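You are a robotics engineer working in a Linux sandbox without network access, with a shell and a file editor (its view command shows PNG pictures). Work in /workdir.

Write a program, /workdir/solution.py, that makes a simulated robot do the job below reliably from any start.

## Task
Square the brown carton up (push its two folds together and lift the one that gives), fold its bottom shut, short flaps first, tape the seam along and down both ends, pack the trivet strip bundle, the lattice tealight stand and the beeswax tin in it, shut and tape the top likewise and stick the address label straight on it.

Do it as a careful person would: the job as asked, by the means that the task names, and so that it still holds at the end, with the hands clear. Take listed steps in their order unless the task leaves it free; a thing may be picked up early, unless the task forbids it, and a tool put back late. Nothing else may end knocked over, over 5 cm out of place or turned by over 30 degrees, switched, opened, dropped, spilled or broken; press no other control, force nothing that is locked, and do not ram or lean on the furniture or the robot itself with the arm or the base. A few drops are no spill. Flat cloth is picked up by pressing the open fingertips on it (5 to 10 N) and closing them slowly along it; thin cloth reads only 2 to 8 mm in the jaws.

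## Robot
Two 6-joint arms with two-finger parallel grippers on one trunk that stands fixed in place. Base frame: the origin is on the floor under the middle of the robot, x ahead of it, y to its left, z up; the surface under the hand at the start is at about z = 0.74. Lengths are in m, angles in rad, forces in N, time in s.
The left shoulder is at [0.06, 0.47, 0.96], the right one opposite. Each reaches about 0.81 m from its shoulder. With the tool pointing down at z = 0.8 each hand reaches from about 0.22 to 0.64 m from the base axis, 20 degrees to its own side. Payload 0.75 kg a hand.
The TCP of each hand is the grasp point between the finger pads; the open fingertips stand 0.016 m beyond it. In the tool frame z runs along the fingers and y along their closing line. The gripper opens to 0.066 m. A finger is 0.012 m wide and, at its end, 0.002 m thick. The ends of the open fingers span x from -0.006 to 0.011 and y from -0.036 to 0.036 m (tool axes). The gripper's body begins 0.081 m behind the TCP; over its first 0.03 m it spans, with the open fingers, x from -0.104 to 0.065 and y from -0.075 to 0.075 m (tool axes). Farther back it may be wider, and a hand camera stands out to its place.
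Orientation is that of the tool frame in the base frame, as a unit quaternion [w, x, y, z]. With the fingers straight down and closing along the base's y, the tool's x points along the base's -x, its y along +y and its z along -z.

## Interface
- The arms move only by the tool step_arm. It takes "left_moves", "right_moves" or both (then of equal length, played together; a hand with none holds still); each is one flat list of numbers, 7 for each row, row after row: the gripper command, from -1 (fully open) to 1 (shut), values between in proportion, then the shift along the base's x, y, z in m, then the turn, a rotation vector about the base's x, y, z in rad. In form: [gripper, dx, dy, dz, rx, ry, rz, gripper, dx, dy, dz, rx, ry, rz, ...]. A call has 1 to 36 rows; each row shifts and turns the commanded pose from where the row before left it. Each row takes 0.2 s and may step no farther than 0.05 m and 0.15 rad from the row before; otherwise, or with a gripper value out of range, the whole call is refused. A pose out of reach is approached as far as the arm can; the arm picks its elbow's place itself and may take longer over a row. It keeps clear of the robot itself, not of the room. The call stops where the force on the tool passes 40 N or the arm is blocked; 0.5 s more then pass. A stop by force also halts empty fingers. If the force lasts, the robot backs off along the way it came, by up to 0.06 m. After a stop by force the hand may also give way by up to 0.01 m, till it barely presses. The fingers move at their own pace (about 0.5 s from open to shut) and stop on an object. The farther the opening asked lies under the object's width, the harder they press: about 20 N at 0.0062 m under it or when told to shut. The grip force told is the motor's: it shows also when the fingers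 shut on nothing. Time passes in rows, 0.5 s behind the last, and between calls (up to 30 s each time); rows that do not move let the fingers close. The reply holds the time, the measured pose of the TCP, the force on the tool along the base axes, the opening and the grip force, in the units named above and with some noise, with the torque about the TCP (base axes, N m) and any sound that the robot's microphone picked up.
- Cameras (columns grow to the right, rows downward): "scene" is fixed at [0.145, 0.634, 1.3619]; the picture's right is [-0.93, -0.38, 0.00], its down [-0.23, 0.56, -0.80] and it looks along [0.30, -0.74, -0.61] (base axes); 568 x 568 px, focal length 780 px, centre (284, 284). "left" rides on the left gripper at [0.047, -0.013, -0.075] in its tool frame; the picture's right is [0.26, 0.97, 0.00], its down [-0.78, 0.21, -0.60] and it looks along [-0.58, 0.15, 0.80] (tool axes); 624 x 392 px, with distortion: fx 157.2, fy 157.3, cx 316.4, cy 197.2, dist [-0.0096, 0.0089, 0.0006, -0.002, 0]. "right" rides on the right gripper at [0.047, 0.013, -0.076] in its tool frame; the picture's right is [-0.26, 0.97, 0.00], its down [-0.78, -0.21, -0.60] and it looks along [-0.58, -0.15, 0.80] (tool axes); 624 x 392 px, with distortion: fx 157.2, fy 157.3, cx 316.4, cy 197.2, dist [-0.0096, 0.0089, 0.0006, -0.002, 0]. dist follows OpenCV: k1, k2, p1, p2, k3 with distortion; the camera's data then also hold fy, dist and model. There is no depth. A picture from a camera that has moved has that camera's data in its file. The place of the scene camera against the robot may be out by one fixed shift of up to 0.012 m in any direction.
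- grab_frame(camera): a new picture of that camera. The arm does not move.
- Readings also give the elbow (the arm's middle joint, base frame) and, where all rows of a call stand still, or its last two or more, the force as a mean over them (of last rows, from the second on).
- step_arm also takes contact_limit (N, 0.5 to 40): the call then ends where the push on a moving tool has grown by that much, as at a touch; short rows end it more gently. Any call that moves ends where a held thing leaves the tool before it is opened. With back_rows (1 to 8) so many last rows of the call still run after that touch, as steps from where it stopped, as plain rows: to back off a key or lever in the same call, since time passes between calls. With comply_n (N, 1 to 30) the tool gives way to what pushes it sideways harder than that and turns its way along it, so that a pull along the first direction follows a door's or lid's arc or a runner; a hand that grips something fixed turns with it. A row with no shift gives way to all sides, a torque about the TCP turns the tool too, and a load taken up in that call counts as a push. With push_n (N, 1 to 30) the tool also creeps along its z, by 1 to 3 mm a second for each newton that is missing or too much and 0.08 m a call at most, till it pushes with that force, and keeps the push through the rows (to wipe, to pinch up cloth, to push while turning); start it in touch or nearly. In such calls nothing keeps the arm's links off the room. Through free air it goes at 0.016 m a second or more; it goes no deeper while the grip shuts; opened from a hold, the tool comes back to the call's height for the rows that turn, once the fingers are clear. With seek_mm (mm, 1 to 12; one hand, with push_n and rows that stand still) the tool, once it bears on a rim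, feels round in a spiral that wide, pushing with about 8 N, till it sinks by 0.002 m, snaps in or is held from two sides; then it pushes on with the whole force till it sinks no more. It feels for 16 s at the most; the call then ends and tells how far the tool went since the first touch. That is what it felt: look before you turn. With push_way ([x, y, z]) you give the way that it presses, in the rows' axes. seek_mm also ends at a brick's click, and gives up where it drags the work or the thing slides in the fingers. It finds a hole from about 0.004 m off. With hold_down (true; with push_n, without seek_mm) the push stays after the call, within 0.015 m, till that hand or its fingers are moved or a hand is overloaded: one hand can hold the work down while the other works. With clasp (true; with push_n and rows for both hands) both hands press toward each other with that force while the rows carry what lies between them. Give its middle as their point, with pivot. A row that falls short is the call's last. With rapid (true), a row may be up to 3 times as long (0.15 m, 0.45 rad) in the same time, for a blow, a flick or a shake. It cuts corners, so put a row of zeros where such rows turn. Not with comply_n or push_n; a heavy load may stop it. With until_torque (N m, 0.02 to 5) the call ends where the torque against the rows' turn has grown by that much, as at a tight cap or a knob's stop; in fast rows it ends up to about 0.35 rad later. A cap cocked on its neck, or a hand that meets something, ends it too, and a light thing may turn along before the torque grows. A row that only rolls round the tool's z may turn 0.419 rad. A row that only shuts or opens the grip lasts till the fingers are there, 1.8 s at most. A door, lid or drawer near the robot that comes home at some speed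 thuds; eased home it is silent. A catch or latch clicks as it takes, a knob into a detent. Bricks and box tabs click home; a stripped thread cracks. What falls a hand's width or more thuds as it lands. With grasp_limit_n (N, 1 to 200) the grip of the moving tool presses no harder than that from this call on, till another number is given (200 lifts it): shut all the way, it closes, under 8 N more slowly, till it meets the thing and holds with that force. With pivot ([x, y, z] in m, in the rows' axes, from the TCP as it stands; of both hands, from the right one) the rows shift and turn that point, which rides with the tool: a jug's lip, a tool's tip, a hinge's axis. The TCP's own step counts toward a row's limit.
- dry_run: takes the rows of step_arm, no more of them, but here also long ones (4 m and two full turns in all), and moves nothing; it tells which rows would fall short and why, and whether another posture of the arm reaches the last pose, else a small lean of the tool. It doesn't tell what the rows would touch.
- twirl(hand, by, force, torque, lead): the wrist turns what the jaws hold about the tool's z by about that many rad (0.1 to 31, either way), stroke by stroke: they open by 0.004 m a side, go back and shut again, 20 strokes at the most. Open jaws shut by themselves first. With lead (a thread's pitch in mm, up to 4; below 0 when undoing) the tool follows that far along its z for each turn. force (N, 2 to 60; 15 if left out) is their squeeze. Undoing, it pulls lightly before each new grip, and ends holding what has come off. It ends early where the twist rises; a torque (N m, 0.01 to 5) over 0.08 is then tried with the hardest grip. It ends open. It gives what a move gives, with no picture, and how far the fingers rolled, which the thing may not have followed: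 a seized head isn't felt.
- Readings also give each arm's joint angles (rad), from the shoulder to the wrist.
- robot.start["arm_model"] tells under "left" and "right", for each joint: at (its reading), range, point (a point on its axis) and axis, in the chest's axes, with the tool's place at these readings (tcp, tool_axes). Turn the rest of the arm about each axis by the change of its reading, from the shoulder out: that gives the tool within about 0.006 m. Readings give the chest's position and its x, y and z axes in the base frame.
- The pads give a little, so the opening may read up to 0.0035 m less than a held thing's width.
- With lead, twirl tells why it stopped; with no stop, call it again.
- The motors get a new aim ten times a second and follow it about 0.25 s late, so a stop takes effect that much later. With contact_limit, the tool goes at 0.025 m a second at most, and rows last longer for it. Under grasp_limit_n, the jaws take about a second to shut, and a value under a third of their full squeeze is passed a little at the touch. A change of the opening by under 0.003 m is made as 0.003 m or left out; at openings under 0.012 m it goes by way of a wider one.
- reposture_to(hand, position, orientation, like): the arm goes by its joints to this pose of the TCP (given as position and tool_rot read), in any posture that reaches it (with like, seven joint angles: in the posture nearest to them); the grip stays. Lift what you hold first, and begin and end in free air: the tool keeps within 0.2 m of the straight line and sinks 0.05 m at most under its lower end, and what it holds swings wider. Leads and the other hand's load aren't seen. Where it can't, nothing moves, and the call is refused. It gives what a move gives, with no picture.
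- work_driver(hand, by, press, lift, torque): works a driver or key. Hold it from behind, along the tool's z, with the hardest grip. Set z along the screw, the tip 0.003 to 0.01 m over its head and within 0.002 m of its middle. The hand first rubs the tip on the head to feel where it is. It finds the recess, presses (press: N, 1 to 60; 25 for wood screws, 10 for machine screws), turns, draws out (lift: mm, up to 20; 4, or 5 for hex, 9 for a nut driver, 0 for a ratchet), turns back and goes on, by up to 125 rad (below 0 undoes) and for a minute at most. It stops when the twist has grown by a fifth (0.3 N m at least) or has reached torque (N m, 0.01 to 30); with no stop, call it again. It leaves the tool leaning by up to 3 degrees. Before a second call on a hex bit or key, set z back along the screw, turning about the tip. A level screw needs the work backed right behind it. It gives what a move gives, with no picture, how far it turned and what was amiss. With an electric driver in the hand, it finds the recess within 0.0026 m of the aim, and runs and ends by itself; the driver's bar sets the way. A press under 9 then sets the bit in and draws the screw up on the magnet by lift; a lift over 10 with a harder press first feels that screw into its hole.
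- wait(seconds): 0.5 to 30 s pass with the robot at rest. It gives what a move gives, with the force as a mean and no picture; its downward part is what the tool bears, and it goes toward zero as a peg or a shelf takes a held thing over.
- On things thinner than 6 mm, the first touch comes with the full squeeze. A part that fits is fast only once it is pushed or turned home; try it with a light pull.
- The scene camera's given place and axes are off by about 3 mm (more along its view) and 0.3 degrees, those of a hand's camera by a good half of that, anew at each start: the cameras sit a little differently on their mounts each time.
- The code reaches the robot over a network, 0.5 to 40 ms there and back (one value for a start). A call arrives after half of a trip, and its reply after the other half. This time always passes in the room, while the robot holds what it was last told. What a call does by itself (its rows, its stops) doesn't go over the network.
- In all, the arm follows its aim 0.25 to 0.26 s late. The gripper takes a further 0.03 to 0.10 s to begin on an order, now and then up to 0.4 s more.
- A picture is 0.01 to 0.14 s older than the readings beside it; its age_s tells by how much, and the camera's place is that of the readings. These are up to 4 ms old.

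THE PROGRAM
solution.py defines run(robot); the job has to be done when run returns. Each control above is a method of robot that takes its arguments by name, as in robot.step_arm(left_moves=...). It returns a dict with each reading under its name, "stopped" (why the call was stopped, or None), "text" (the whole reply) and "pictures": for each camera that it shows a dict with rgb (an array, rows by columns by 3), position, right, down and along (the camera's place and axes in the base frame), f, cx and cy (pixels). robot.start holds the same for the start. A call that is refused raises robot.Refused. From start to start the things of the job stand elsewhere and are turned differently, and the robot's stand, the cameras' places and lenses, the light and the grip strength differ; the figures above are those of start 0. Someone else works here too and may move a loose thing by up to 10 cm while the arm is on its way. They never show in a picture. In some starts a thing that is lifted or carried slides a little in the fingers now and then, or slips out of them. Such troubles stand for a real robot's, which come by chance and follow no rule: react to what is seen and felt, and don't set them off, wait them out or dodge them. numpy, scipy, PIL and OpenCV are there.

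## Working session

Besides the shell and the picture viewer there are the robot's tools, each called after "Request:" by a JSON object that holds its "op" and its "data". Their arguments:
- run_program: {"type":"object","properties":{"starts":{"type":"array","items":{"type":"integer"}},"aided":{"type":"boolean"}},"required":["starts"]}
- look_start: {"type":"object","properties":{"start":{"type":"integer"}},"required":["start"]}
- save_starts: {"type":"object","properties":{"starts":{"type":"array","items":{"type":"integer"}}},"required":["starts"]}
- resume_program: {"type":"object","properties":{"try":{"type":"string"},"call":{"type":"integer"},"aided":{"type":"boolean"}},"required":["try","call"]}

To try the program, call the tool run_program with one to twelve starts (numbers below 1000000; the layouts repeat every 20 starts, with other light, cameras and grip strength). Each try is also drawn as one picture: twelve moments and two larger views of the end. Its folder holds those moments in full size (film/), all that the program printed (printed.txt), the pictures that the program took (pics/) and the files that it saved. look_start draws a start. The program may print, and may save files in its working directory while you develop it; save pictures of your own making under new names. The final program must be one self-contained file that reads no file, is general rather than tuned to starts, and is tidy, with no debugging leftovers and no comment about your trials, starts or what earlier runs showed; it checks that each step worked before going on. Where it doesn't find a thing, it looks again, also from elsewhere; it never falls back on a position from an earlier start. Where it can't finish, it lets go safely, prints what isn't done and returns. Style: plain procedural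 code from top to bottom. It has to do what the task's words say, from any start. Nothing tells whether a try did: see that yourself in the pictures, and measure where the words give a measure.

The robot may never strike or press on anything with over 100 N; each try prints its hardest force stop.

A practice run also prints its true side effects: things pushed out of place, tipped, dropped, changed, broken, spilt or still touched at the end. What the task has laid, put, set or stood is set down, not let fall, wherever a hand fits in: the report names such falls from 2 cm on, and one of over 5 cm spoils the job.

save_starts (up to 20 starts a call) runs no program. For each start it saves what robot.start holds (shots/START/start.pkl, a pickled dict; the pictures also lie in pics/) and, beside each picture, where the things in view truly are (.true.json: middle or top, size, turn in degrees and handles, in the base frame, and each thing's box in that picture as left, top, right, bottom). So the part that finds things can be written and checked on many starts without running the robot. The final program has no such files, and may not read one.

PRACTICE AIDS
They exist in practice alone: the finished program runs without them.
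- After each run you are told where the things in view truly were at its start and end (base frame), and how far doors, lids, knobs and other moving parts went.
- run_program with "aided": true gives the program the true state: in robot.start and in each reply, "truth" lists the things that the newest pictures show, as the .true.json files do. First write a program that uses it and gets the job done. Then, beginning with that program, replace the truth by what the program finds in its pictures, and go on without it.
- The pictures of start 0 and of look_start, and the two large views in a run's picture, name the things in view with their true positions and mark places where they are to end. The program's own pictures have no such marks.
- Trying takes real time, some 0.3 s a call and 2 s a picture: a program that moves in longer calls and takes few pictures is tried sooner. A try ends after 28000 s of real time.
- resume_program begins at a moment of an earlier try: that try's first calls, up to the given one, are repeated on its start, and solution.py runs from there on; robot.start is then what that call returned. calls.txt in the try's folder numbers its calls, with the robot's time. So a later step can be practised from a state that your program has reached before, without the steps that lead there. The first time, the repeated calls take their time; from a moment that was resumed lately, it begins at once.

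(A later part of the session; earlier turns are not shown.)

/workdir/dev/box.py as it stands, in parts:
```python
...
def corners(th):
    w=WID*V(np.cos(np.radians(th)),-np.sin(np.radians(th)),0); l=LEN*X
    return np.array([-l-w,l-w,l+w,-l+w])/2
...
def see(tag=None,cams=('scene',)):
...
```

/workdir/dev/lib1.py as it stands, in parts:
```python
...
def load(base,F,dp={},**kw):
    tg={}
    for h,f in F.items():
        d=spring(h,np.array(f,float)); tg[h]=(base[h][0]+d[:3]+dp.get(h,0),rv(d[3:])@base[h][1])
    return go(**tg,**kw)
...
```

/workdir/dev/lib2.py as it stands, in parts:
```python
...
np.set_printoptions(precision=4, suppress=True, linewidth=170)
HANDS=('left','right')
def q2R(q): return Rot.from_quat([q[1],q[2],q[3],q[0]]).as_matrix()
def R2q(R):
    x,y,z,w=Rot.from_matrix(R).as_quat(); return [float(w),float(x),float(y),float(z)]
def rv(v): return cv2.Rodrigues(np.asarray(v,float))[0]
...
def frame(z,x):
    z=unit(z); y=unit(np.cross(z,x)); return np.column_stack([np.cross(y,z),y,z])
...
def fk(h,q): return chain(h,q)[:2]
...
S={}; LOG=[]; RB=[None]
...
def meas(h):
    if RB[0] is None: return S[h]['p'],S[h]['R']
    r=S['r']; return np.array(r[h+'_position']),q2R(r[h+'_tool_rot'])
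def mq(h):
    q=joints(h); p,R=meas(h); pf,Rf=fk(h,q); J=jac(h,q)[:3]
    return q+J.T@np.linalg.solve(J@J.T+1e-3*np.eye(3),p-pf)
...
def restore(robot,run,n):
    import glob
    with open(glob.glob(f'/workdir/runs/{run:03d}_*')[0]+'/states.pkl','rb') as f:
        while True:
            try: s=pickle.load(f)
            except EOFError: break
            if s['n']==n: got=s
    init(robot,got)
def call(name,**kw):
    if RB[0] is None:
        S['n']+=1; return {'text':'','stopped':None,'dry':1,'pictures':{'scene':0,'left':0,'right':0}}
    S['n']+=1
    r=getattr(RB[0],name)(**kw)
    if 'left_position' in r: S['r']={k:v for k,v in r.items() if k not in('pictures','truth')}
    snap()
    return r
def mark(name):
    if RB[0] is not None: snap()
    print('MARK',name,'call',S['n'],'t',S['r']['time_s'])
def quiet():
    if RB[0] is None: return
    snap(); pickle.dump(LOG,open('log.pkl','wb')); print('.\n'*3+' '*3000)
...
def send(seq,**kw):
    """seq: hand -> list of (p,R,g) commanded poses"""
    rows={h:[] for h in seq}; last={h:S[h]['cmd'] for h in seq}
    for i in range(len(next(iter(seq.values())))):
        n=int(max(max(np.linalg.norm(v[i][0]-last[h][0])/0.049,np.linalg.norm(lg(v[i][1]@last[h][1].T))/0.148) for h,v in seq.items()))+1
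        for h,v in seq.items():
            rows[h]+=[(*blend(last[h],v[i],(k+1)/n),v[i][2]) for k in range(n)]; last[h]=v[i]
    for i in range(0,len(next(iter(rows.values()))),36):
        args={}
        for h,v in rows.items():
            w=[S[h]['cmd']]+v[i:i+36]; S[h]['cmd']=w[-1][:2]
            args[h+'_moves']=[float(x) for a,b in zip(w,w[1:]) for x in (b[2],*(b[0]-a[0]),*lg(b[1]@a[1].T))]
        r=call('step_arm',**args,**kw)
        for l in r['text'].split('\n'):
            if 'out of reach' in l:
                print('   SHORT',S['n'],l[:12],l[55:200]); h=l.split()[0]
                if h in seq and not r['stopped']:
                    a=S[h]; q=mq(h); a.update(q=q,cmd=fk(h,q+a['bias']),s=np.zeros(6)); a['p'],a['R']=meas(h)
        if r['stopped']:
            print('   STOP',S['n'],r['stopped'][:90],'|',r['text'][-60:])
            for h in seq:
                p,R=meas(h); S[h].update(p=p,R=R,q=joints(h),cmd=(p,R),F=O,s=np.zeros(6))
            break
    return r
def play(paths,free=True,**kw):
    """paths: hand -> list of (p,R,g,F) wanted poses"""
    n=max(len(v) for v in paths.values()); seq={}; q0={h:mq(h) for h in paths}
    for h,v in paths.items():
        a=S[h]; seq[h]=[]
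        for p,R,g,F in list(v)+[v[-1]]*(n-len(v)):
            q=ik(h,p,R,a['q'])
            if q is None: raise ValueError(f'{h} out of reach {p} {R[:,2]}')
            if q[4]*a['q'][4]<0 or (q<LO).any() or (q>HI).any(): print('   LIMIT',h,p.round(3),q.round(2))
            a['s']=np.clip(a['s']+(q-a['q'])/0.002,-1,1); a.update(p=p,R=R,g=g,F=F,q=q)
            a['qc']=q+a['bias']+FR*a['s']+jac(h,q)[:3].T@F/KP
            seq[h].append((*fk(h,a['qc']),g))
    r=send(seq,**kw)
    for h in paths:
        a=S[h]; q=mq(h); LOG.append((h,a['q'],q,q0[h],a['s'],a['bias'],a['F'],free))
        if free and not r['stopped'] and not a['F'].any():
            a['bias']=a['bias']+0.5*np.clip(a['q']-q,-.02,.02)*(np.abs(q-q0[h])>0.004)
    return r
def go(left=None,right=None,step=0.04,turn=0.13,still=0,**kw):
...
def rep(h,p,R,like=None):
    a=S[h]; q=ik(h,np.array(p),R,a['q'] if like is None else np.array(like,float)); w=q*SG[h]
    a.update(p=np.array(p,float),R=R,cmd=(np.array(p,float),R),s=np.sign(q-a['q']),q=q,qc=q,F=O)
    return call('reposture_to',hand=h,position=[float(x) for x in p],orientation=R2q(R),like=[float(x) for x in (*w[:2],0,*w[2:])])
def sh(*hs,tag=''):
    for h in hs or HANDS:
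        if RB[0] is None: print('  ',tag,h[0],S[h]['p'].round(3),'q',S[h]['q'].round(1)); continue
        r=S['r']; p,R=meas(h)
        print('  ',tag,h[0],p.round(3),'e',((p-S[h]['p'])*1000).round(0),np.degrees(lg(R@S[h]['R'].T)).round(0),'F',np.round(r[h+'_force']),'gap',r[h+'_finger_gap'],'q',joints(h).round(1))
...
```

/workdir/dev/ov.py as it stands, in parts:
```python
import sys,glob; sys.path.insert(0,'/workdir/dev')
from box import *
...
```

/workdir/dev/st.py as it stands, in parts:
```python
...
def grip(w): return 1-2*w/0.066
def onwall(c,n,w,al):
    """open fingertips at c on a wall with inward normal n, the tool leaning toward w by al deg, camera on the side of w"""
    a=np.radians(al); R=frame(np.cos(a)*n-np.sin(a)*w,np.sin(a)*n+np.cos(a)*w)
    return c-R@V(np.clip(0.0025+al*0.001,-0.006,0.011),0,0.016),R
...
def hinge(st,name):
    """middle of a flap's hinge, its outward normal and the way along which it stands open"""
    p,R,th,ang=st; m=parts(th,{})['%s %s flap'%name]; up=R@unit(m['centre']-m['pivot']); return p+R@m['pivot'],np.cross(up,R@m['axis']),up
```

View /workdir/start0/pics/000_scene.png

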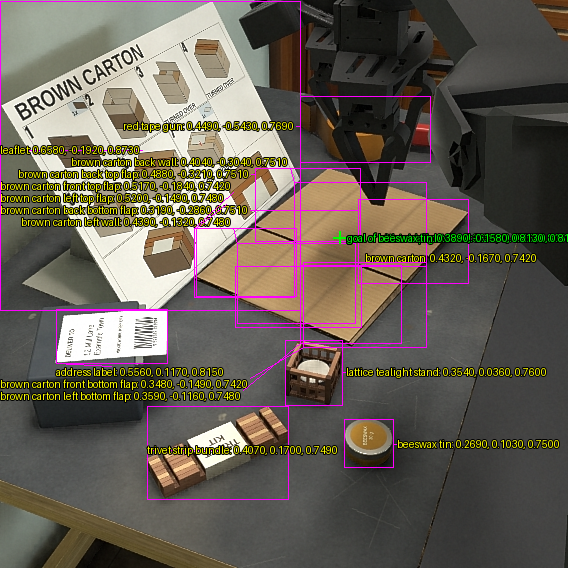

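```bash
cd /workdir && ls runs/033_start2 runs/033_start2/film; ls runs/034_start2/pics | head -30; cat shots/2/pics/*scene*.true.json | python3 -c "
import json,sys
d=json.load(sys.stdin)
for t in (d if isinstance(d,list) else d.get('things',d)): print(t)
"
```

```text
runs/033_start2:
calls.txt
film
film.png
log.pkl
pics
printed.txt
solution.py
states.pkl

runs/033_start2/film:
00_52s.png
01_62s.png
02_63s.png
03_67s.png
04_71s.png
05_72s.png
06_74s.png
07_75s.png
08_78s.png
09_80s.png
10_81s.png
11_84s.png
105_scene.json
105_scene.png
106_scene.json
106_scene.png
110_scene.json
110_scene.png
112_scene.json
112_scene.png
114_scene.json
114_scene.png
116_scene.json
116_scene.png
118_scene.json
118_scene.png
120_scene.json
120_scene.png
122_scene.json
122_scene.png
124_scene.json
124_scene.png
126_scene.json
126_scene.png
128_scene.json
128_scene.png
133_scene.json
133_scene.png
135_scene.json
135_scene.png
{'name': 'brown carton', 'centre': [0.371, -0.112, 0.742], 'size': [0.21, 0.101, 0.004], 'yaw': -94.0, 'tilt': 0, 'foot_top_z': [0.74, 0.743], 'box': [279, 334, 377, 387]}
{'name': 'trivet strip bundle', 'centre': [0.488, 0.189, 0.749], 'size': [0.14, 0.042, 0.019], 'yaw': 120.0, 'tilt': 0, 'foot_top_z': [0.74, 0.759]}
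{'name': 'brown carton inside', 'top': [0.326, -0.11, 0.813], 'size': [0.198, 0.128], 'yaw': -94.0}
{'name': 'lattice tealight stand', 'centre': [0.52, 0.034, 0.76], 'size': [0.052, 0.052, 0.04], 'yaw': -112.0, 'tilt': 0, 'foot_top_z': [0.74, 0.78], 'box': [214, 320, 237, 356]}
{'name': 'beeswax tin', 'centre': [0.327, 0.083, 0.75], 'size': [0.05, 0.05, 0.02], 'yaw': 36.0, 'tilt': 0, 'foot_top_z': [0.74, 0.76], 'box': [273, 403, 305, 437]}
{'name': 'address label', 'centre': [0.62, 0.187, 0.815], 'size': [0.076, 0.114, 0.0], 'yaw': -103.0, 'tilt': 0, 'foot_top_z': [0.814, 0.816], 'box': [74, 306, 147, 375]}
{'name': 'brown carton left bottom flap', 'centre': [0.291, -0.072, 0.748], 'handles': [[0.262, -0.093, 0.749]], 'moves': 'turns', 'axis': [-0.06, -1.0, 0.03], 'pivot': [0.326, -0.074, 0.748], 'now': 0.0, 'shut_open': [90.0, 0.0], 'box': [323, 334, 406, 409]}
{'name': 'brown carton front bottom flap', 'centre': [0.285, -0.107, 0.742], 'handles': [[0.259, -0.071, 0.742]], 'moves': 'turns', 'axis': [0.06, 1.0, 0.0], 'pivot': [0.32, -0.109, 0.742], 'now': 0.0, 'shut_open': [90.0, 0.0], 'box': [325, 334, 430, 412]}
{'name': 'brown carton left wall', 'centre': [0.373, -0.077, 0.748], 'moves': 'turns', 'axis': [-1.0, 0.06, 0.0], 'pivot': [0.369, -0.147, 0.749], 'now': 2.0, 'shut_open': [90.0, 0.0], 'box': [281, 304, 374, 384]}
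{'name': 'brown carton back bottom flap', 'centre': [0.276, -0.247, 0.751], 'handles': [[0.247, -0.279, 0.751]], 'moves': 'turns', 'axis': [-0.06, -1.0, 0.0], 'pivot': [0.312, -0.249, 0.751], 'now': 0.0, 'shut_open': [90.0, 0.0], 'box': [377, 272, 473, 357]}
{'name': 'brown carton back wall', 'centre': [0.362, -0.252, 0.751], 'moves': 'turns', 'axis': [-1.0, 0.06, 0.0], 'pivot': [0.356, -0.357, 0.749], 'now': 178.0, 'shut_open': [90.0, 0.0], 'box': [332, 246, 442, 335]}
{'name': 'brown carton left top flap', 'centre': [0.455, -0.082, 0.748], 'handles': [[0.482, -0.084, 0.748]], 'moves': 'turns', 'axis': [0.06, 1.0, -0.03], 'pivot': [0.42, -0.08, 0.748], 'now': 0.0, 'shut_open': [90.0, 0.0], 'box': [256, 285, 332, 350]}
{'name': 'brown carton front top flap', 'centre': [0.457, -0.118, 0.742], 'handles': [[0.484, -0.119, 0.742]], 'moves': 'turns', 'axis': [-0.06, -1.0, 0.0], 'pivot': [0.421, -0.115, 0.742], 'now': 0.0, 'shut_open': [90.0, 0.0], 'box': [255, 285, 332, 350]}
{'name': 'label feeder', 'centre': [0.645, 0.181, 0.777], 'size': [0.12, 0.118, 0.075], 'yaw': -103.0, 'tilt': 0, 'foot_top_z': [0.74, 0.815], 'box': [56, 292, 156, 391]}
{'name': 'brown carton back top flap', 'centre': [0.448, -0.257, 0.751], 'handles': [[0.476, -0.259, 0.751]], 'moves': 'turns', 'axis': [0.06, 1.0, 0.0], 'pivot': [0.413, -0.255, 0.751], 'now': 0.0, 'shut_open': [90.0, 0.0], 'box': [305, 231, 398, 302]}
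{'name': 'leaflet', 'centre': [0.694, -0.167, 0.873], 'size': [0.42, 0.193, 0.265], 'yaw': -91.0, 'tilt': 0, 'foot_top_z': [0.74, 1.005], 'box': [103, 72, 331, 297]}
```

```bash
cd /workdir && python3 - <<'E'
s=open('dev/lib2.py').read()
s=s.replace("""                if h in seq and not r['stopped']:
                    a=S[h]; q=mq(h); a.update(q=q,cmd=fk(h,q+a['bias']),s=np.zeros(6)); a['p'],a['R']=meas(h)
""","""                if not r['stopped']: raise Abort('short')
""")
s=s.replace("HANDS=('left','right')\n","HANDS=('left','right')\nclass Abort(Exception): pass\n")
s=s.replace("print('   LIMIT',h,p.round(3),q.round(2))","raise Abort(f'LIMIT {h} {p.round(3)} {q.round(2)}')")
s+='''
def guard(f):
    def run(robot):
        try: f(robot)
        except Abort as e:
            import traceback; print('ABORT',e,[t.lineno for t in traceback.extract_tb(e.__traceback__)])
        quiet()
    return run
'''
open('dev/lib2.py','w').write(s)
E
cat > solution.py <<'E'
import sys; sys.path.insert(0,'/workdir/dev')
from st import *
@guard
def run(robot):
    restore(robot,33,89)
    p,R,th,_=see('before'); d0=corners(th)[2]; d1=corners(90)[2]
    R=R@rv([0,0,np.arctan2(d0[1],d0[0])-np.arctan2(d1[1],d1[0])])
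    def pose(h,a,back=0,r=0.045,lean=22,skew=30,gap=0.05):
        s=1 if h=='left' else -1; u=s*R[:,0]; v=-s*R[:,1]; k=np.radians(skew); d=u*np.cos(k)+v*np.sin(k); a=np.radians(a)
        m=p-0.1085*u-0.0735*v+0.047*Z+r*(np.sin(a)*u+np.cos(a)*Z)+gap/2*(v*np.cos(k)-u*np.sin(k))*0+gap/2*(v*np.cos(k)+u*np.sin(k))-back*d
        return onwall(m,d,Z,90-lean)+(grip(gap),)
    go(*[(S[h]['p']+0.1*Z+0.03*Y*s,) for h,s in zip(HANDS,(1,-1))])
    for h in HANDS: print(h,S[h]['q']); rep(h,*pose(h,0,0.06)[:2],like=(*S[h]['q'][:3],0,1,0))
    sh()
    for b in (0.02,0.01,0): go(*[pose(h,0,b) for h in HANDS],step=0.008,free=False); see(b)
    for a in (10,20,30,45,60,75,90):
        go(*[pose(h,a) for h in HANDS],step=0.008,free=False); see(a)
    sh()
    mark('ninety')
    for a in (75,60,45,30): go(*[pose(h,a) for h in HANDS],step=0.008,free=False)
    see('rel'); go(*[pose(h,20,0.05) for h in HANDS],step=0.008,free=False); see('rel')
    mark('short')
E
dev/dry
```

```text
before n=89 t=66 [ 0.346 -0.121  0.861] yaw -86 Z [ 0.  0. -1.] th 82  
left [-0.5989  0.4603  2.0416 -1.9904  1.1097 -0.583 ]
right [-0.1117  0.3407  2.2866  1.4052  1.5038  0.512 ]
    l [0.252 0.039 0.964] q [-1.2  0.2  1.7  0.1  0.9  2.9]
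    r [ 0.44  -0.28   0.964] q [0.3 0.3 1.5 0.4 1.4 1.2]
0.02 n=93 t=66 [ 0.346 -0.121  0.861] yaw -86 Z [ 0.  0. -1.] th 82  
0.01 n=94 t=66 [ 0.346 -0.121  0.861] yaw -86 Z [ 0.  0. -1.] th 82  
0 n=95 t=66 [ 0.346 -0.121  0.861] yaw -86 Z [ 0.  0. -1.] th 82  
10 n=96 t=66 [ 0.346 -0.121  0.861] yaw -86 Z [ 0.  0. -1.] th 82  
20 n=97 t=66 [ 0.346 -0.121  0.861] yaw -86 Z [ 0.  0. -1.] th 82  
30 n=98 t=66 [ 0.346 -0.121  0.861] yaw -86 Z [ 0.  0. -1.] th 82  
45 n=99 t=66 [ 0.346 -0.121  0.861] yaw -86 Z [ 0.  0. -1.] th 82  
60 n=100 t=66 [ 0.346 -0.121  0.861] yaw -86 Z [ 0.  0. -1.] th 82  
75 n=101 t=66 [ 0.346 -0.121  0.861] yaw -86 Z [ 0.  0. -1.] th 82  
90 n=102 t=66 [ 0.346 -0.121  0.861] yaw -86 Z [ 0.  0. -1.] th 82  
    l [ 0.285 -0.057  0.919] q [-1.2  0.6  1.3  0.1  0.9  2.9]
    r [ 0.408 -0.184  0.919] q [0.5 0.4 1.6 0.4 1.2 1.4]
MARK ninety call 102 t 66.5
rel n=106 t=66 [ 0.346 -0.121  0.861] yaw -86 Z [ 0.  0. -1.] th 82  
rel n=107 t=66 [ 0.346 -0.121  0.861] yaw -86 Z [ 0.  0. -1.] th 82  
MARK short call 107 t 66.5
```

Request:
{"op": "resume_program", "data": {"try": "033_start2", "call": 89, "aided": true}}

```text
start 2: the program ran to its end; ended at 88 s after 31 calls; force stops 0; side effects: order carton back bottom is still touched; order carton right bottom is still touched; picture: runs/035_start2/film.png
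truly, at the start (base frame, m): brown carton middle [0.371, -0.112, 0.742], turned -94.0 degrees; trivet strip bundle middle [0.488, 0.189, 0.749], turned 120.0 degrees; brown carton inside top [0.326, -0.11, 0.813], turned -94.0 degrees; lattice tealight stand middle [0.52, 0.034, 0.76], turned -112.0 degrees; beeswax tin middle [0.327, 0.083, 0.75], turned 36.0 degrees; address label middle [0.62, 0.187, 0.815], turned -103.0 degrees; brown carton left bottom flap middle [0.291, -0.072, 0.748], turned to 0.0 degrees (shut 90.0, open 0.0); brown carton front bottom flap middle [0.285, -0.107, 0.742], turned to 0.0 degrees (shut 90.0, open 0.0); brown carton left wall middle [0.373, -0.077, 0.748], turned to 2.0 degrees (shut 90.0, open 0.0); brown carton back bottom flap middle [0.276, -0.247, 0.751], turned to 0.0 degrees (shut 90.0, open 0.0); brown carton back wall middle [0.362, -0.252, 0.751], turned to 178.0 degrees (shut 90.0, open 0.0); brown carton left top flap middle [0.455, -0.082, 0.748], turned to 0.0 degrees (shut 90.0, open 0.0); brown carton front top flap middle [0.457, -0.118, 0.742], turned to 0.0 degrees (shut 90.0, open 0.0); label feeder middle [0.645, 0.181, 0.777], turned -103.0 degrees; brown carton back top flap middle [0.448, -0.257, 0.751], turned to 0.0 degrees (shut 90.0, open 0.0); leaflet middle [0.694, -0.167, 0.873], turned -91.0 degrees
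truly, at the end (base frame, m): brown carton middle [0.286, -0.127, 0.862], turned -99.0 degrees; trivet strip bundle middle [0.488, 0.189, 0.749], turned 120.0 degrees; lattice tealight stand middle [0.522, 0.038, 0.76], turned -114.0 degrees; beeswax tin middle [0.327, 0.083, 0.75], turned 36.0 degrees; address label middle [0.62, 0.187, 0.815], turned -103.0 degrees; brown carton right bottom flap middle [0.336, -0.246, 0.948], turned to 0.2 degrees (shut 90.0, open 0.0); brown carton back bottom flap middle [0.424, -0.156, 0.954], turned to -1.4 degrees (shut 90.0, open 0.0); brown carton left bottom flap middle [0.37, -0.036, 0.947], turned to 1.5 degrees (shut 90.0, open 0.0); brown carton right wall middle [0.339, -0.247, 0.866], turned to 86.9 degrees (shut 90.0, open 0.0); brown carton back wall middle [0.427, -0.157, 0.868], turned to 93.1 degrees (shut 90.0, open 0.0); brown carton front bottom flap middle [0.282, -0.126, 0.948], turned to -1.4 degrees (shut 90.0, open 0.0); brown carton left wall middle [0.374, -0.037, 0.864], turned to 86.9 degrees (shut 90.0, open 0.0); brown carton right top flap middle [0.342, -0.248, 0.783], turned to -0.0 degrees (shut 90.0, open 0.0); brown carton back top flap middle [0.43, -0.158, 0.782], turned to 0.8 degrees (shut 90.0, open 0.0); brown carton left top flap middle [0.377, -0.038, 0.782], turned to 1.3 degrees (shut 90.0, open 0.0); brown carton front top flap middle [0.29, -0.128, 0.776], turned to 0.5 degrees (shut 90.0, open 0.0)
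truly, parts that move: brown carton left bottom flap turns from 90 (shut) to 0 (open) degrees: 0 at the start, 0 to 7.7 on the way, 1.5 at the end; brown carton front bottom flap turns from 90 (shut) to 0 (open) degrees: 0 at the start, -3 to 0.2 on the way, -1.4 at the end; brown carton left wall turns from 90 (shut) to 0 (open) degrees: 2 at the start, 2 to 133.1 on the way, 86.9 at the end; brown carton back bottom flap turns from 90 (shut) to 0 (open) degrees: 0 at the start, -4.1 to 0 on the way, -1.4 at the end; brown carton back wall turns from 90 (shut) to 0 (open) degrees: 178 at the start, 46.9 to 178 on the way, 93.1 at the end; brown carton left top flap turns from 90 (shut) to 0 (open) degrees: 0 at the start, 0 to 1.3 on the way, 1.3 at the end; brown carton front top flap turns from 90 (shut) to 0 (open) degrees: 0 at the start, 0 to 0.5 on the way, 0.5 at the end; brown carton back top flap turns from 90 (shut) to 0 (open) degrees: 0 at the start, 0 to 0.9 on the way, 0.8 at the end
```

```bash
cd /workdir && dev/p
```

```text
/workdir/runs/035_start2
before n=90 t=66 [ 0.346 -0.121  0.861] yaw -86 Z [ 0.  0. -1.] th 82  
left [-0.5989  0.4603  2.0416 -1.9904  1.1097 -0.583 ]
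right [-0.1117  0.3407  2.2866  1.4052  1.5038  0.512 ]
    l [0.252 0.045 0.945] e [ -0.   6. -19.] [2. 1. 1.] F [ 1. -2. -3.] gap 0.0496 q [-1.2  0.2  1.7  0.1  0.9  2.9]
    r [ 0.436 -0.284  0.948] e [ -4.  -4. -16.] [-1.  3.  0.] F [-1. -0. -4.] gap 0.0496 q [0.3 0.3 1.5 0.4 1.4 1.2]
0.02 n=95 t=74 [ 0.346 -0.12   0.861] yaw -86 Z [-0.  0. -1.] th 82  
0.01 n=97 t=75 [ 0.346 -0.12   0.861] yaw -86 Z [-0.  0. -1.] th 82  
0 n=99 t=76 [ 0.346 -0.119  0.861] yaw -87 Z [ 0.  0. -1.] th 83  
10 n=101 t=77 [ 0.347 -0.119  0.861] yaw -88 Z [ 0.  0. -1.] th 87 lb=4 rb=4 
20 n=103 t=78 [ 0.349 -0.121  0.861] yaw -88 Z [-0.  0. -1.] th 92 lb=7 rb=9 
30 n=105 t=78 [ 0.35  -0.119  0.861] yaw -88 Z [-0.  0. -1.] th 106 lb=7 rb=9 
45 n=107 t=80 [ 0.339 -0.123  0.861] yaw -97 Z [-0.  0. -1.] th 124 lb=5 rb=5 
60 n=109 t=80 [ 0.34  -0.126  0.861] yaw -101 Z [-0.  0. -1.] th 129 lb=3 rb=4 
75 n=111 t=81 [ 0.341 -0.127  0.861] yaw -101 Z [-0. -0. -1.] th 132 bb=-3 fb=-2 lb=3 rb=6 
90 n=113 t=82 [ 0.344 -0.127  0.861] yaw -101 Z [ 0.  0. -1.] th 133 bb=-4 fb=-3 lb=1 rb=6 
    l [ 0.283 -0.057  0.92 ] e [-2.  0.  1.] [-0.  0.  0.] F [0. 0. 6.] gap 0.0496 q [-1.2  0.6  1.3  0.1  0.9  2.9]
    r [ 0.412 -0.19   0.933] e [ 4. -7. 14.] [ 1.  0. -1.] F [ 1. -7. 20.] gap 0.0505 q [0.5 0.4 1.6 0.4 1.3 1.4]
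MARK ninety call 113 t 82.4
rel n=118 t=86 [ 0.347 -0.116  0.888] yaw -105 Z [ 0.13  0.11 -0.98] th 116 fb=-1 lb=1 rb=2 
rel n=120 t=88 [ 0.356 -0.142  0.865] yaw -99 Z [ 0.04 -0.01 -1.  ] th 87 lb=1 
MARK short call 120 t 88.3
```

View /workdir/runs/035_start2/film.png

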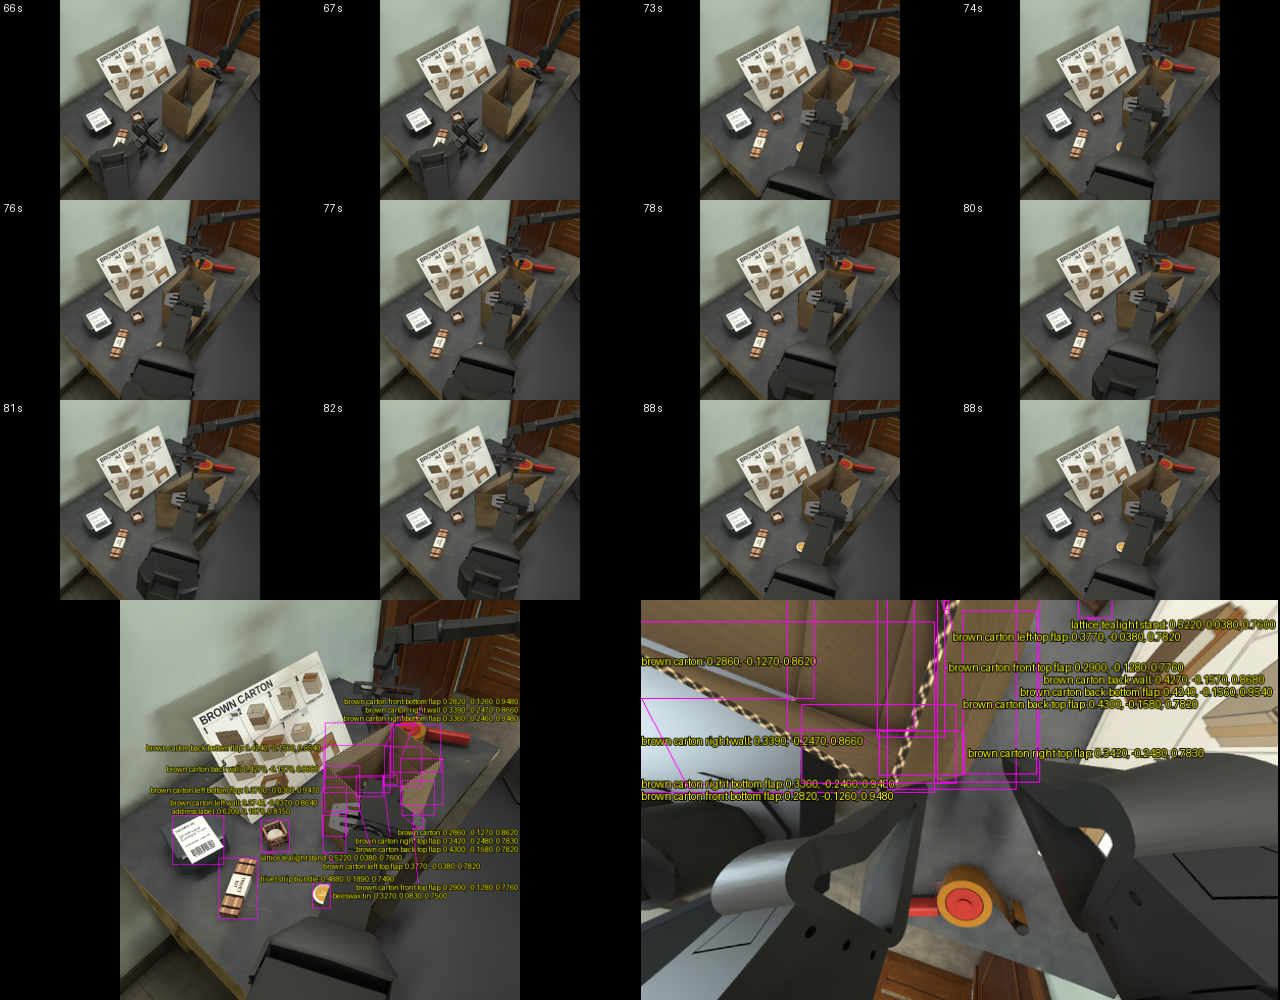

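```bash
cd /workdir
cat > solution.py <<'E'
import sys; sys.path.insert(0,'/workdir/dev')
from st import *
@guard
def run(robot):
    restore(robot,33,89)
    p,R,th,_=see('before'); c=corners(th)@R.T+p
    def pose(h,a,back=0,r=0.05,lean=22,skew=35,gap=0.032,push=0.004):
        s=1 if h=='left' else -1; u=s*R[:,0]; v=-R[:,1]; k=np.radians(skew); d=u*np.cos(k)+v*np.sin(k); a=np.radians(a)
        m=c[0 if h=='left' else 1]-0.0035*u+(push-0.0035)*v+0.047*Z+r*(np.sin(a)*u+np.cos(a)*Z)+gap/2*(v*np.cos(k)+u*np.sin(k))-back*d
        return onwall(m,d,Z,90-lean)+(grip(gap),)
    go(*[(S[h]['p']+0.1*Z+0.03*Y*s,) for h,s in zip(HANDS,(1,-1))])
    for h in HANDS: rep(h,*pose(h,0,0.06)[:2],like=(*S[h]['q'][:3],0,1,0))
    sh()
    for b in (0.02,0.01,0): go(*[pose(h,0,b) for h in HANDS],step=0.008,free=False); see(b)
    for a in (10,20,30,45,60,75,90):
        go(*[pose(h,a) for h in HANDS],step=0.008,free=False); see(a)
    sh()
    mark('ninety')
    for a in (75,60,45,30): go(*[pose(h,a) for h in HANDS],step=0.008,free=False)
    see('rel'); go(*[pose(h,20,0.05) for h in HANDS],step=0.008,free=False); see('rel')
    mark('short')
E
dev/dry | grep -v "yaw -86"
```

```text
    l [0.235 0.043 0.969] q [-1.2  0.2  1.7  0.2  0.9  2.7]
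    r [ 0.257 -0.28   0.969] q [ 0.7 -0.5  2.4  0.2  0.9  2.7]
    l [ 0.276 -0.053  0.919] q [-1.2  0.5  1.3  0.2  0.9  2.7]
    r [ 0.285 -0.178  0.919] q [ 0.9 -0.1  2.2  0.1  0.6  2.9]
MARK ninety call 102 t 66.5
MARK short call 107 t 66.5
```

Request:
{"op": "resume_program", "data": {"try": "033_start2", "call": 89, "aided": true}}

```text
start 2: the program ran to its end; ended at 89 s after 31 calls; force stops 0; side effects: none; picture: runs/036_start2/film.png
truly, at the start (base frame, m): brown carton middle [0.371, -0.112, 0.742], turned -94.0 degrees; trivet strip bundle middle [0.488, 0.189, 0.749], turned 120.0 degrees; brown carton inside top [0.326, -0.11, 0.813], turned -94.0 degrees; lattice tealight stand middle [0.52, 0.034, 0.76], turned -112.0 degrees; beeswax tin middle [0.327, 0.083, 0.75], turned 36.0 degrees; address label middle [0.62, 0.187, 0.815], turned -103.0 degrees; brown carton left bottom flap middle [0.291, -0.072, 0.748], turned to 0.0 degrees (shut 90.0, open 0.0); brown carton front bottom flap middle [0.285, -0.107, 0.742], turned to 0.0 degrees (shut 90.0, open 0.0); brown carton left wall middle [0.373, -0.077, 0.748], turned to 2.0 degrees (shut 90.0, open 0.0); brown carton back bottom flap middle [0.276, -0.247, 0.751], turned to 0.0 degrees (shut 90.0, open 0.0); brown carton back wall middle [0.362, -0.252, 0.751], turned to 178.0 degrees (shut 90.0, open 0.0); brown carton left top flap middle [0.455, -0.082, 0.748], turned to 0.0 degrees (shut 90.0, open 0.0); brown carton front top flap middle [0.457, -0.118, 0.742], turned to 0.0 degrees (shut 90.0, open 0.0); label feeder middle [0.645, 0.181, 0.777], turned -103.0 degrees; brown carton back top flap middle [0.448, -0.257, 0.751], turned to 0.0 degrees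 (shut 90.0, open 0.0); leaflet middle [0.694, -0.167, 0.873], turned -91.0 degrees
truly, at the end (base frame, m): brown carton middle [0.283, -0.111, 0.861], turned -87.0 degrees; trivet strip bundle middle [0.488, 0.189, 0.749], turned 120.0 degrees; brown carton inside top [0.354, -0.107, 0.906], turned -87.0 degrees; lattice tealight stand middle [0.522, 0.038, 0.76], turned -114.0 degrees; beeswax tin middle [0.327, 0.083, 0.75], turned 36.0 degrees; address label middle [0.62, 0.187, 0.815], turned -103.0 degrees; brown carton left bottom flap middle [0.349, -0.03, 0.935], turned to 42.5 degrees (shut 90.0, open 0.0); brown carton right bottom flap middle [0.36, -0.195, 0.934], turned to 43.0 degrees (shut 90.0, open 0.0); brown carton front bottom flap middle [0.282, -0.111, 0.948], turned to -1.5 degrees (shut 90.0, open 0.0); brown carton left wall middle [0.35, -0.006, 0.861], turned to 85.7 degrees (shut 90.0, open 0.0); brown carton right wall middle [0.359, -0.219, 0.861], turned to 85.7 degrees (shut 90.0, open 0.0); brown carton left top flap middle [0.35, -0.006, 0.779], turned to 1.3 degrees (shut 90.0, open 0.0); brown carton right top flap middle [0.359, -0.219, 0.779], turned to 0.0 degrees (shut 90.0, open 0.0); brown carton back bottom flap middle [0.427, -0.114, 0.948], turned to -1.4 degrees (shut 90.0, open 0.0); brown carton front top flap middle [0.283, -0.11, 0.775], turned to 1.0 degrees (shut 90.0, open 0.0); brown carton back wall middle [0.426, -0.114, 0.861], turned to 94.3 degrees (shut 90.0, open 0.0)
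truly, parts that move: brown carton left bottom flap turns from 90 (shut) to 0 (open) degrees: 0 at the start, 0 to 86.3 on the way, 42.5 at the end; brown carton front bottom flap turns from 90 (shut) to 0 (open) degrees: 0 at the start, -4.2 to 0 on the way, -1.5 at the end; brown carton left wall turns from 90 (shut) to 0 (open) degrees: 2 at the start, 2 to 87.2 on the way, 85.7 at the end; brown carton back bottom flap turns from 90 (shut) to 0 (open) degrees: 0 at the start, -3.3 to 0 on the way, -1.4 at the end; brown carton back wall turns from 90 (shut) to 0 (open) degrees: 178 at the start, 92.8 to 178 on the way, 94.3 at the end; brown carton left top flap turns from 90 (shut) to 0 (open) degrees: 0 at the start, 0 to 1.3 on the way, 1.3 at the end; brown carton front top flap turns from 90 (shut) to 0 (open) degrees: 0 at the start, -2.7 to 1 on the way, 1 at the end; brown carton back top flap turns from 90 (shut) to 0 (open) degrees: 0 at the start, 0 to 3.3 on the way, 0.3 at the end
```

```bash
cd /workdir && dev/p
```

```text
/workdir/runs/036_start2
before n=90 t=66 [ 0.346 -0.121  0.861] yaw -86 Z [ 0.  0. -1.] th 82  
    l [0.235 0.049 0.951] e [ -1.   6. -18.] [2. 1. 1.] F [ 0. -0. -4.] gap 0.0496 q [-1.2  0.2  1.7  0.2  0.9  2.7]
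    r [ 0.257 -0.281  0.964] e [-0. -2. -5.] [-1.  1.  0.] F [4. 2. 1.] gap 0.0496 q [ 0.7 -0.4  2.4  0.2  0.9  2.7]
0.02 n=95 t=75 [ 0.346 -0.121  0.861] yaw -86 Z [-0. -0. -1.] th 82  
0.01 n=97 t=76 [ 0.346 -0.12   0.861] yaw -86 Z [-0.  0. -1.] th 82  
0 n=99 t=76 [ 0.349 -0.123  0.861] yaw -86 Z [-0.  0. -1.] th 82  
10 n=101 t=77 [ 0.35  -0.119  0.861] yaw -87 Z [-0.  0. -1.] th 80 lb=1 rb=1 
20 n=103 t=78 [ 0.351 -0.119  0.861] yaw -87 Z [ 0.  0. -1.] th 80 lb=10 rb=8 
30 n=105 t=79 [ 0.353 -0.119  0.861] yaw -87 Z [-0. -0. -1.] th 80 bt=2 lb=17 rb=16 
45 n=107 t=80 [ 0.358 -0.118  0.861] yaw -86 Z [-0.  0. -1.] th 80 bb=-3 bt=3 fb=-3 ft=-2 lb=33 rb=29 
60 n=109 t=81 [ 0.358 -0.114  0.861] yaw -86 Z [-0.  0. -1.] th 83 bb=-3 bt=2 fb=-4 ft=-2 lb=51 rb=46 
75 n=111 t=82 [ 0.359 -0.111  0.861] yaw -87 Z [ 0.  0. -1.] th 86 bb=-3 bt=1 fb=-2 ft=-2 lb=65 rb=66 
90 n=113 t=83 [ 0.359 -0.11   0.861] yaw -87 Z [ 0. -0. -1.] th 87 fb=-4 lb=86 rb=87 
    l [ 0.282 -0.053  0.928] e [6. 0. 9.] [-1. -0.  0.] F [ 2. -1.  8.] gap 0.0316 q [-1.2  0.5  1.3  0.2  0.9  2.7]
    r [ 0.288 -0.179  0.927] e [ 3. -0.  8.] [ 1. -1. -0.] F [ 1. -4. 14.] gap 0.0319 q [ 0.9 -0.1  2.2  0.1  0.6  2.9]
MARK ninety call 113 t 83.0
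rel n=118 t=87 [ 0.354 -0.112  0.861] yaw -87 Z [-0.  0. -1.] th 86 fb=-1 lb=42 rb=43 
rel n=120 t=89 [ 0.354 -0.112  0.861] yaw -87 Z [-0.  0. -1.] th 86 fb=-1 lb=42 rb=43 
MARK short call 120 t 89.0
```

```bash
cd /workdir
cat > solution.py <<'E'
import sys; sys.path.insert(0,'/workdir/dev')
from st import *
@guard
def run(robot):
    restore(robot,36,120)
    st=see('before'); p,R,th,_=st
    def pose(h,a,r=0.04,lean=15,up=0):
        c,out,_=hinge(st,(h,'bottom')); a=np.radians(a)
        T=frame(-Z*np.cos(np.radians(lean))-out*np.sin(np.radians(lean)),-out)
        return tip(c+r*(-np.sin(a)*out+np.cos(a)*Z)+up*Z,T),T,1
    go(*[(S[h]['p']+0.06*Z,) for h in HANDS])
    go(*[pose(h,40,up=0.07) for h in HANDS]); sh()
    for a in (40,60,80,90,100,110,120,130,140):
        go(*[pose(h,a,up=0.003) for h in HANDS],step=0.008,free=False); see(a)
        if a>85: sh()
    mark('over')
    for a in (110,80,50): go(left=pose('left',a,up=0.01),step=0.01,free=False)
    see('relL')
    call('wait',seconds=20); see('waited')
    for a in (110,80,50): go(right=pose('right',a,up=0.01),step=0.01,free=False)
    see('relR')
    go(*[pose(h,40,up=0.08) for h in HANDS]); see('up')
    mark('short')
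E
dev/dry | grep -v "yaw -8"
```

```text
ABORT LIMIT left [0.278 0.003 1.026] [-1.14  0.31  1.31  0.01  1.18  3.13] [165, 12, 135, 117]
```

```bash
cd /workdir && sed -i 's/np.sin(np.radians(lean)),-out)/np.sin(np.radians(lean)),-out-0.8*R[:,1])/' solution.py && dev/dry | grep -v "yaw -8"
```

```text
    l [ 0.349 -0.027  1.025] q [-1.   0.7  0.6 -0.1  1.6  3. ]
    r [ 0.36  -0.198  1.024] q [0.6 0.  1.7 0.2 1.3 2.9]
    l [ 0.349 -0.042  0.927] q [-1.   0.7  0.9 -0.2  1.3  3. ]
    r [ 0.36  -0.183  0.927] q [0.7 0.2 1.8 0.2 1.  2.8]
    l [ 0.349 -0.041  0.92 ] q [-1.   0.7  0.9 -0.2  1.3  3. ]
    r [ 0.36  -0.184  0.92 ] q [0.7 0.2 1.9 0.2 1.  2.8]
    l [ 0.349 -0.039  0.913] q [-1.   0.7  1.  -0.2  1.2  3.1]
    r [ 0.36  -0.186  0.913] q [0.7 0.2 1.9 0.2 0.9 2.8]
ABORT LIMIT left [ 0.349 -0.036  0.907] [-1.    0.72  1.   -0.16  1.2   3.06] [165, 14, 135, 117]
```

Request:
{"op": "resume_program", "data": {"try": "036_start2", "call": 120, "aided": true}}

```text
start 2: the program ran to its end; ended at 98 s after 15 calls; force stops 0; side effects: order carton left bottom is still touched; order carton right bottom is still touched; picture: runs/037_start2/film.png
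truly, at the start (base frame, m): brown carton middle [0.371, -0.112, 0.742], turned -94.0 degrees; trivet strip bundle middle [0.488, 0.189, 0.749], turned 120.0 degrees; brown carton inside top [0.326, -0.11, 0.813], turned -94.0 degrees; lattice tealight stand middle [0.52, 0.034, 0.76], turned -112.0 degrees; beeswax tin middle [0.327, 0.083, 0.75], turned 36.0 degrees; address label middle [0.62, 0.187, 0.815], turned -103.0 degrees; brown carton left bottom flap middle [0.291, -0.072, 0.748], turned to 0.0 degrees (shut 90.0, open 0.0); brown carton front bottom flap middle [0.285, -0.107, 0.742], turned to 0.0 degrees (shut 90.0, open 0.0); brown carton left wall middle [0.373, -0.077, 0.748], turned to 2.0 degrees (shut 90.0, open 0.0); brown carton back bottom flap middle [0.276, -0.247, 0.751], turned to 0.0 degrees (shut 90.0, open 0.0); brown carton back wall middle [0.362, -0.252, 0.751], turned to 178.0 degrees (shut 90.0, open 0.0); brown carton left top flap middle [0.455, -0.082, 0.748], turned to 0.0 degrees (shut 90.0, open 0.0); brown carton front top flap middle [0.457, -0.118, 0.742], turned to 0.0 degrees (shut 90.0, open 0.0); label feeder middle [0.645, 0.181, 0.777], turned -103.0 degrees; brown carton back top flap middle [0.448, -0.257, 0.751], turned to 0.0 degrees (shut 90.0, open 0.0); leaflet middle [0.694, -0.167, 0.873], turned -91.0 degrees
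truly, at the end (base frame, m): brown carton middle [0.283, -0.114, 0.861], turned -87.0 degrees; trivet strip bundle middle [0.488, 0.189, 0.749], turned 120.0 degrees; brown carton inside top [0.354, -0.11, 0.906], turned -87.0 degrees; lattice tealight stand middle [0.522, 0.038, 0.76], turned -114.0 degrees; beeswax tin middle [0.327, 0.083, 0.75], turned 36.0 degrees; address label middle [0.62, 0.187, 0.815], turned -103.0 degrees; brown carton right bottom flap middle [0.36, -0.185, 0.901], turned to 101.0 degrees (shut 90.0, open 0.0); brown carton left bottom flap middle [0.349, -0.042, 0.901], turned to 101.7 degrees (shut 90.0, open 0.0); brown carton left wall middle [0.348, -0.007, 0.861], turned to 87.2 degrees (shut 90.0, open 0.0); brown carton right wall middle [0.361, -0.22, 0.861], turned to 87.2 degrees (shut 90.0, open 0.0); brown carton back bottom flap middle [0.427, -0.112, 0.948], turned to -1.4 degrees (shut 90.0, open 0.0); brown carton front bottom flap middle [0.282, -0.114, 0.948], turned to -1.5 degrees (shut 90.0, open 0.0); brown carton back wall middle [0.426, -0.112, 0.861], turned to 92.8 degrees (shut 90.0, open 0.0); brown carton left top flap middle [0.348, -0.008, 0.779], turned to 1.3 degrees (shut 90.0, open 0.0); brown carton right top flap middle [0.361, -0.22, 0.779], turned to 0.0 degrees (shut 90.0, open 0.0); brown carton back top flap middle [0.426, -0.112, 0.775], turned to 0.1 degrees (shut 90.0, open 0.0)
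truly, parts that move: brown carton left bottom flap turns from 90 (shut) to 0 (open) degrees: 0 at the start, 0 to 101.7 on the way, 101.7 at the end; brown carton front bottom flap turns from 90 (shut) to 0 (open) degrees: 0 at the start, -4.2 to 0 on the way, -1.5 at the end; brown carton left wall turns from 90 (shut) to 0 (open) degrees: 2 at the start, 2 to 87.3 on the way, 87.2 at the end; brown carton back bottom flap turns from 90 (shut) to 0 (open) degrees: 0 at the start, -3.3 to 0 on the way, -1.4 at the end; brown carton back wall turns from 90 (shut) to 0 (open) degrees: 178 at the start, 92.7 to 178 on the way, 92.8 at the end; brown carton left top flap turns from 90 (shut) to 0 (open) degrees: 0 at the start, 0 to 1.3 on the way, 1.3 at the end; brown carton front top flap turns from 90 (shut) to 0 (open) degrees: 0 at the start, -2.7 to 1.5 on the way, 1.5 at the end; brown carton back top flap turns from 90 (shut) to 0 (open) degrees: 0 at the start, 0 to 1.1 on the way, 0.1 at the end
```

```bash
cd /workdir && dev/p
```

```text
/workdir/runs/037_start2
before n=121 t=89 [ 0.354 -0.112  0.861] yaw -87 Z [-0.  0. -1.] th 86 fb=-1 lb=42 rb=43 
    l [ 0.353 -0.022  1.026] e [4. 5. 2.] [ 0. -0.  0.] F [-9. 11. -4.] gap 0.0 q [-1.   0.7  0.7 -0.1  1.6  3. ]
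    r [ 0.358 -0.197  1.021] e [-2.  1. -3.] [-0.  1.  0.] F [-6. -4. -3.] gap 0.0 q [0.6 0.1 1.7 0.2 1.3 2.9]
40 n=125 t=93 [ 0.355 -0.112  0.861] yaw -87 Z [-0.  0. -1.] th 86 fb=-1 lb=45 rb=43 
60 n=127 t=94 [ 0.354 -0.114  0.861] yaw -87 Z [-0.  0. -1.] th 86 bb=-2 fb=-1 lb=53 rb=59 
80 n=129 t=95 [ 0.355 -0.114  0.861] yaw -87 Z [ 0. -0. -1.] th 86 bb=-2 fb=-1 lb=67 rb=72 
90 n=131 t=96 [ 0.355 -0.114  0.861] yaw -86 Z [-0.  0. -1.] th 87 bb=-2 fb=-1 lb=77 rb=79 
    l [ 0.354 -0.041  0.931] e [5. 1. 4.] [-0.  0.  2.] F [0. 2. 6.] gap 0.0 q [-1.   0.7  0.9 -0.2  1.3  3. ]
    r [ 0.362 -0.183  0.931] e [2. 0. 4.] [ 1. -0.  0.] F [-0. -2. 10.] gap 0.0 q [0.7 0.2 1.8 0.2 1.  2.8]
100 n=133 t=97 [ 0.356 -0.113  0.861] yaw -87 Z [-0.  0. -1.] th 87 fb=-1 lb=86 rb=91 
    l [ 0.354 -0.042  0.926] e [ 5. -1.  6.] [-0.  0.  2.] F [ 2. -3.  8.] gap 0.0 q [-1.   0.7  0.9 -0.2  1.3  3. ]
    r [ 0.362 -0.182  0.923] e [2. 2. 3.] [ 1. -0.  0.] F [2. 1. 6.] gap 0.0 q [0.7 0.2 1.8 0.3 1.  2.8]
110 n=135 t=98 [ 0.354 -0.113  0.861] yaw -86 Z [-0.  0. -1.] th 87 fb=-1 ft=1 lb=101 rb=101 
    l [ 0.352 -0.042  0.917] e [ 4. -2.  4.] [-1.  0.  2.] F [  6. -12.   5.] gap 0.0 q [-1.   0.7  0.9 -0.2  1.2  3. ]
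    r [ 0.361 -0.182  0.916] e [0. 4. 3.] [ 1. -0.  0.] F [0. 3. 6.] gap 0.0 q [0.7 0.2 1.9 0.3 0.9 2.8]
ABORT LIMIT left [ 0.349 -0.036  0.907] [-1.    0.72  1.   -0.16  1.2   3.06] [165, 14, 135, 117]
```

```bash
cd /workdir && python3 - <<'E'
s=open('solution.py').read()
s=s.replace("restore(robot,36,120)","restore(robot,37,135)").replace("-out-0.8*R[:,1]","-out-1.2*R[:,1]")
s=s.replace("""    go(*[(S[h]['p']+0.06*Z,) for h in HANDS])
    go(*[pose(h,40,up=0.07) for h in HANDS]); sh()
""","").replace("(40,60,80,90,100,110,120,130,140)","(120,130,140,150)").replace("if a>85: sh()","sh()")
open('solution.py','w').write(s)
E
dev/dry | grep -v "yaw -8"
```

```text
    l [ 0.348 -0.037  0.907] q [-1.   0.7  1.  -0.1  1.2  2.8]
    r [ 0.361 -0.189  0.907] q [0.6 0.2 1.9 0.3 0.9 2.9]
    l [ 0.348 -0.033  0.901] q [-1.   0.7  1.  -0.1  1.2  2.8]
    r [ 0.361 -0.193  0.901] q [0.6 0.2 1.9 0.3 0.9 2.9]
    l [ 0.348 -0.028  0.896] q [-1.   0.7  1.1 -0.2  1.1  2.8]
    r [ 0.361 -0.198  0.896] q [0.6 0.2 1.9 0.3 0.9 2.9]
    l [ 0.348 -0.023  0.892] q [-1.   0.7  1.1 -0.2  1.1  2.8]
    r [ 0.361 -0.204  0.892] q [0.6 0.2 1.9 0.3 0.9 2.9]
MARK over call 139 t 97.6
MARK short call 147 t 97.6
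```

Request:
{"op": "resume_program", "data": {"try": "037_start2", "call": 135, "aided": true}}

```text
start 2: the program ran to its end; ended at 130 s after 21 calls; force stops 0; side effects: none; picture: runs/038_start2/film.png
truly, at the start (base frame, m): brown carton middle [0.371, -0.112, 0.742], turned -94.0 degrees; trivet strip bundle middle [0.488, 0.189, 0.749], turned 120.0 degrees; brown carton inside top [0.326, -0.11, 0.813], turned -94.0 degrees; lattice tealight stand middle [0.52, 0.034, 0.76], turned -112.0 degrees; beeswax tin middle [0.327, 0.083, 0.75], turned 36.0 degrees; address label middle [0.62, 0.187, 0.815], turned -103.0 degrees; brown carton left bottom flap middle [0.291, -0.072, 0.748], turned to 0.0 degrees (shut 90.0, open 0.0); brown carton front bottom flap middle [0.285, -0.107, 0.742], turned to 0.0 degrees (shut 90.0, open 0.0); brown carton left wall middle [0.373, -0.077, 0.748], turned to 2.0 degrees (shut 90.0, open 0.0); brown carton back bottom flap middle [0.276, -0.247, 0.751], turned to 0.0 degrees (shut 90.0, open 0.0); brown carton back wall middle [0.362, -0.252, 0.751], turned to 178.0 degrees (shut 90.0, open 0.0); brown carton left top flap middle [0.455, -0.082, 0.748], turned to 0.0 degrees (shut 90.0, open 0.0); brown carton front top flap middle [0.457, -0.118, 0.742], turned to 0.0 degrees (shut 90.0, open 0.0); label feeder middle [0.645, 0.181, 0.777], turned -103.0 degrees; brown carton back top flap middle [0.448, -0.257, 0.751], turned to 0.0 degrees (shut 90.0, open 0.0); leaflet middle [0.694, -0.167, 0.873], turned -91.0 degrees
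truly, at the end (base frame, m): brown carton middle [0.282, -0.144, 0.861], turned -87.0 degrees; trivet strip bundle middle [0.488, 0.189, 0.749], turned 120.0 degrees; brown carton inside top [0.353, -0.14, 0.906], turned -87.0 degrees; lattice tealight stand middle [0.522, 0.038, 0.76], turned -114.0 degrees; beeswax tin middle [0.327, 0.083, 0.75], turned 36.0 degrees; address label middle [0.62, 0.187, 0.815], turned -103.0 degrees; brown carton back bottom flap middle [0.426, -0.142, 0.948], turned to -1.4 degrees (shut 90.0, open 0.0); brown carton left bottom flap middle [0.348, -0.07, 0.919], turned to 71.9 degrees (shut 90.0, open 0.0); brown carton front bottom flap middle [0.281, -0.144, 0.948], turned to -1.5 degrees (shut 90.0, open 0.0); brown carton right bottom flap middle [0.359, -0.214, 0.905], turned to 95.8 degrees (shut 90.0, open 0.0); brown carton left wall middle [0.347, -0.036, 0.861], turned to 87.2 degrees (shut 90.0, open 0.0); brown carton right wall middle [0.36, -0.25, 0.861], turned to 87.2 degrees (shut 90.0, open 0.0); brown carton back wall middle [0.425, -0.142, 0.861], turned to 92.8 degrees (shut 90.0, open 0.0); brown carton left top flap middle [0.347, -0.037, 0.779], turned to 1.3 degrees (shut 90.0, open 0.0); brown carton right top flap middle [0.36, -0.25, 0.779], turned to -0.0 degrees (shut 90.0, open 0.0); brown carton back top flap middle [0.425, -0.142, 0.775], turned to 0.2 degrees (shut 90.0, open 0.0)
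truly, parts that move: brown carton left bottom flap turns from 90 (shut) to 0 (open) degrees: 0 at the start, 0 to 135.1 on the way, 71.9 at the end; brown carton front bottom flap turns from 90 (shut) to 0 (open) degrees: 0 at the start, -1.6 to 0 on the way, -1.5 at the end; brown carton left wall turns from 90 (shut) to 0 (open) degrees: 2 at the start, 2 to 87.3 on the way, 87.2 at the end; brown carton back bottom flap turns from 90 (shut) to 0 (open) degrees: 0 at the start, -2.6 to 0 on the way, -1.4 at the end; brown carton back wall turns from 90 (shut) to 0 (open) degrees: 178 at the start, 92.7 to 178 on the way, 92.8 at the end; brown carton left top flap turns from 90 (shut) to 0 (open) degrees: 0 at the start, 0 to 1.3 on the way, 1.3 at the end; brown carton front top flap turns from 90 (shut) to 0 (open) degrees: 0 at the start, 0 to 3.6 on the way, 1.4 at the end; brown carton back top flap turns from 90 (shut) to 0 (open) degrees: 0 at the start, -0.9 to 1.1 on the way, 0.2 at the end
```

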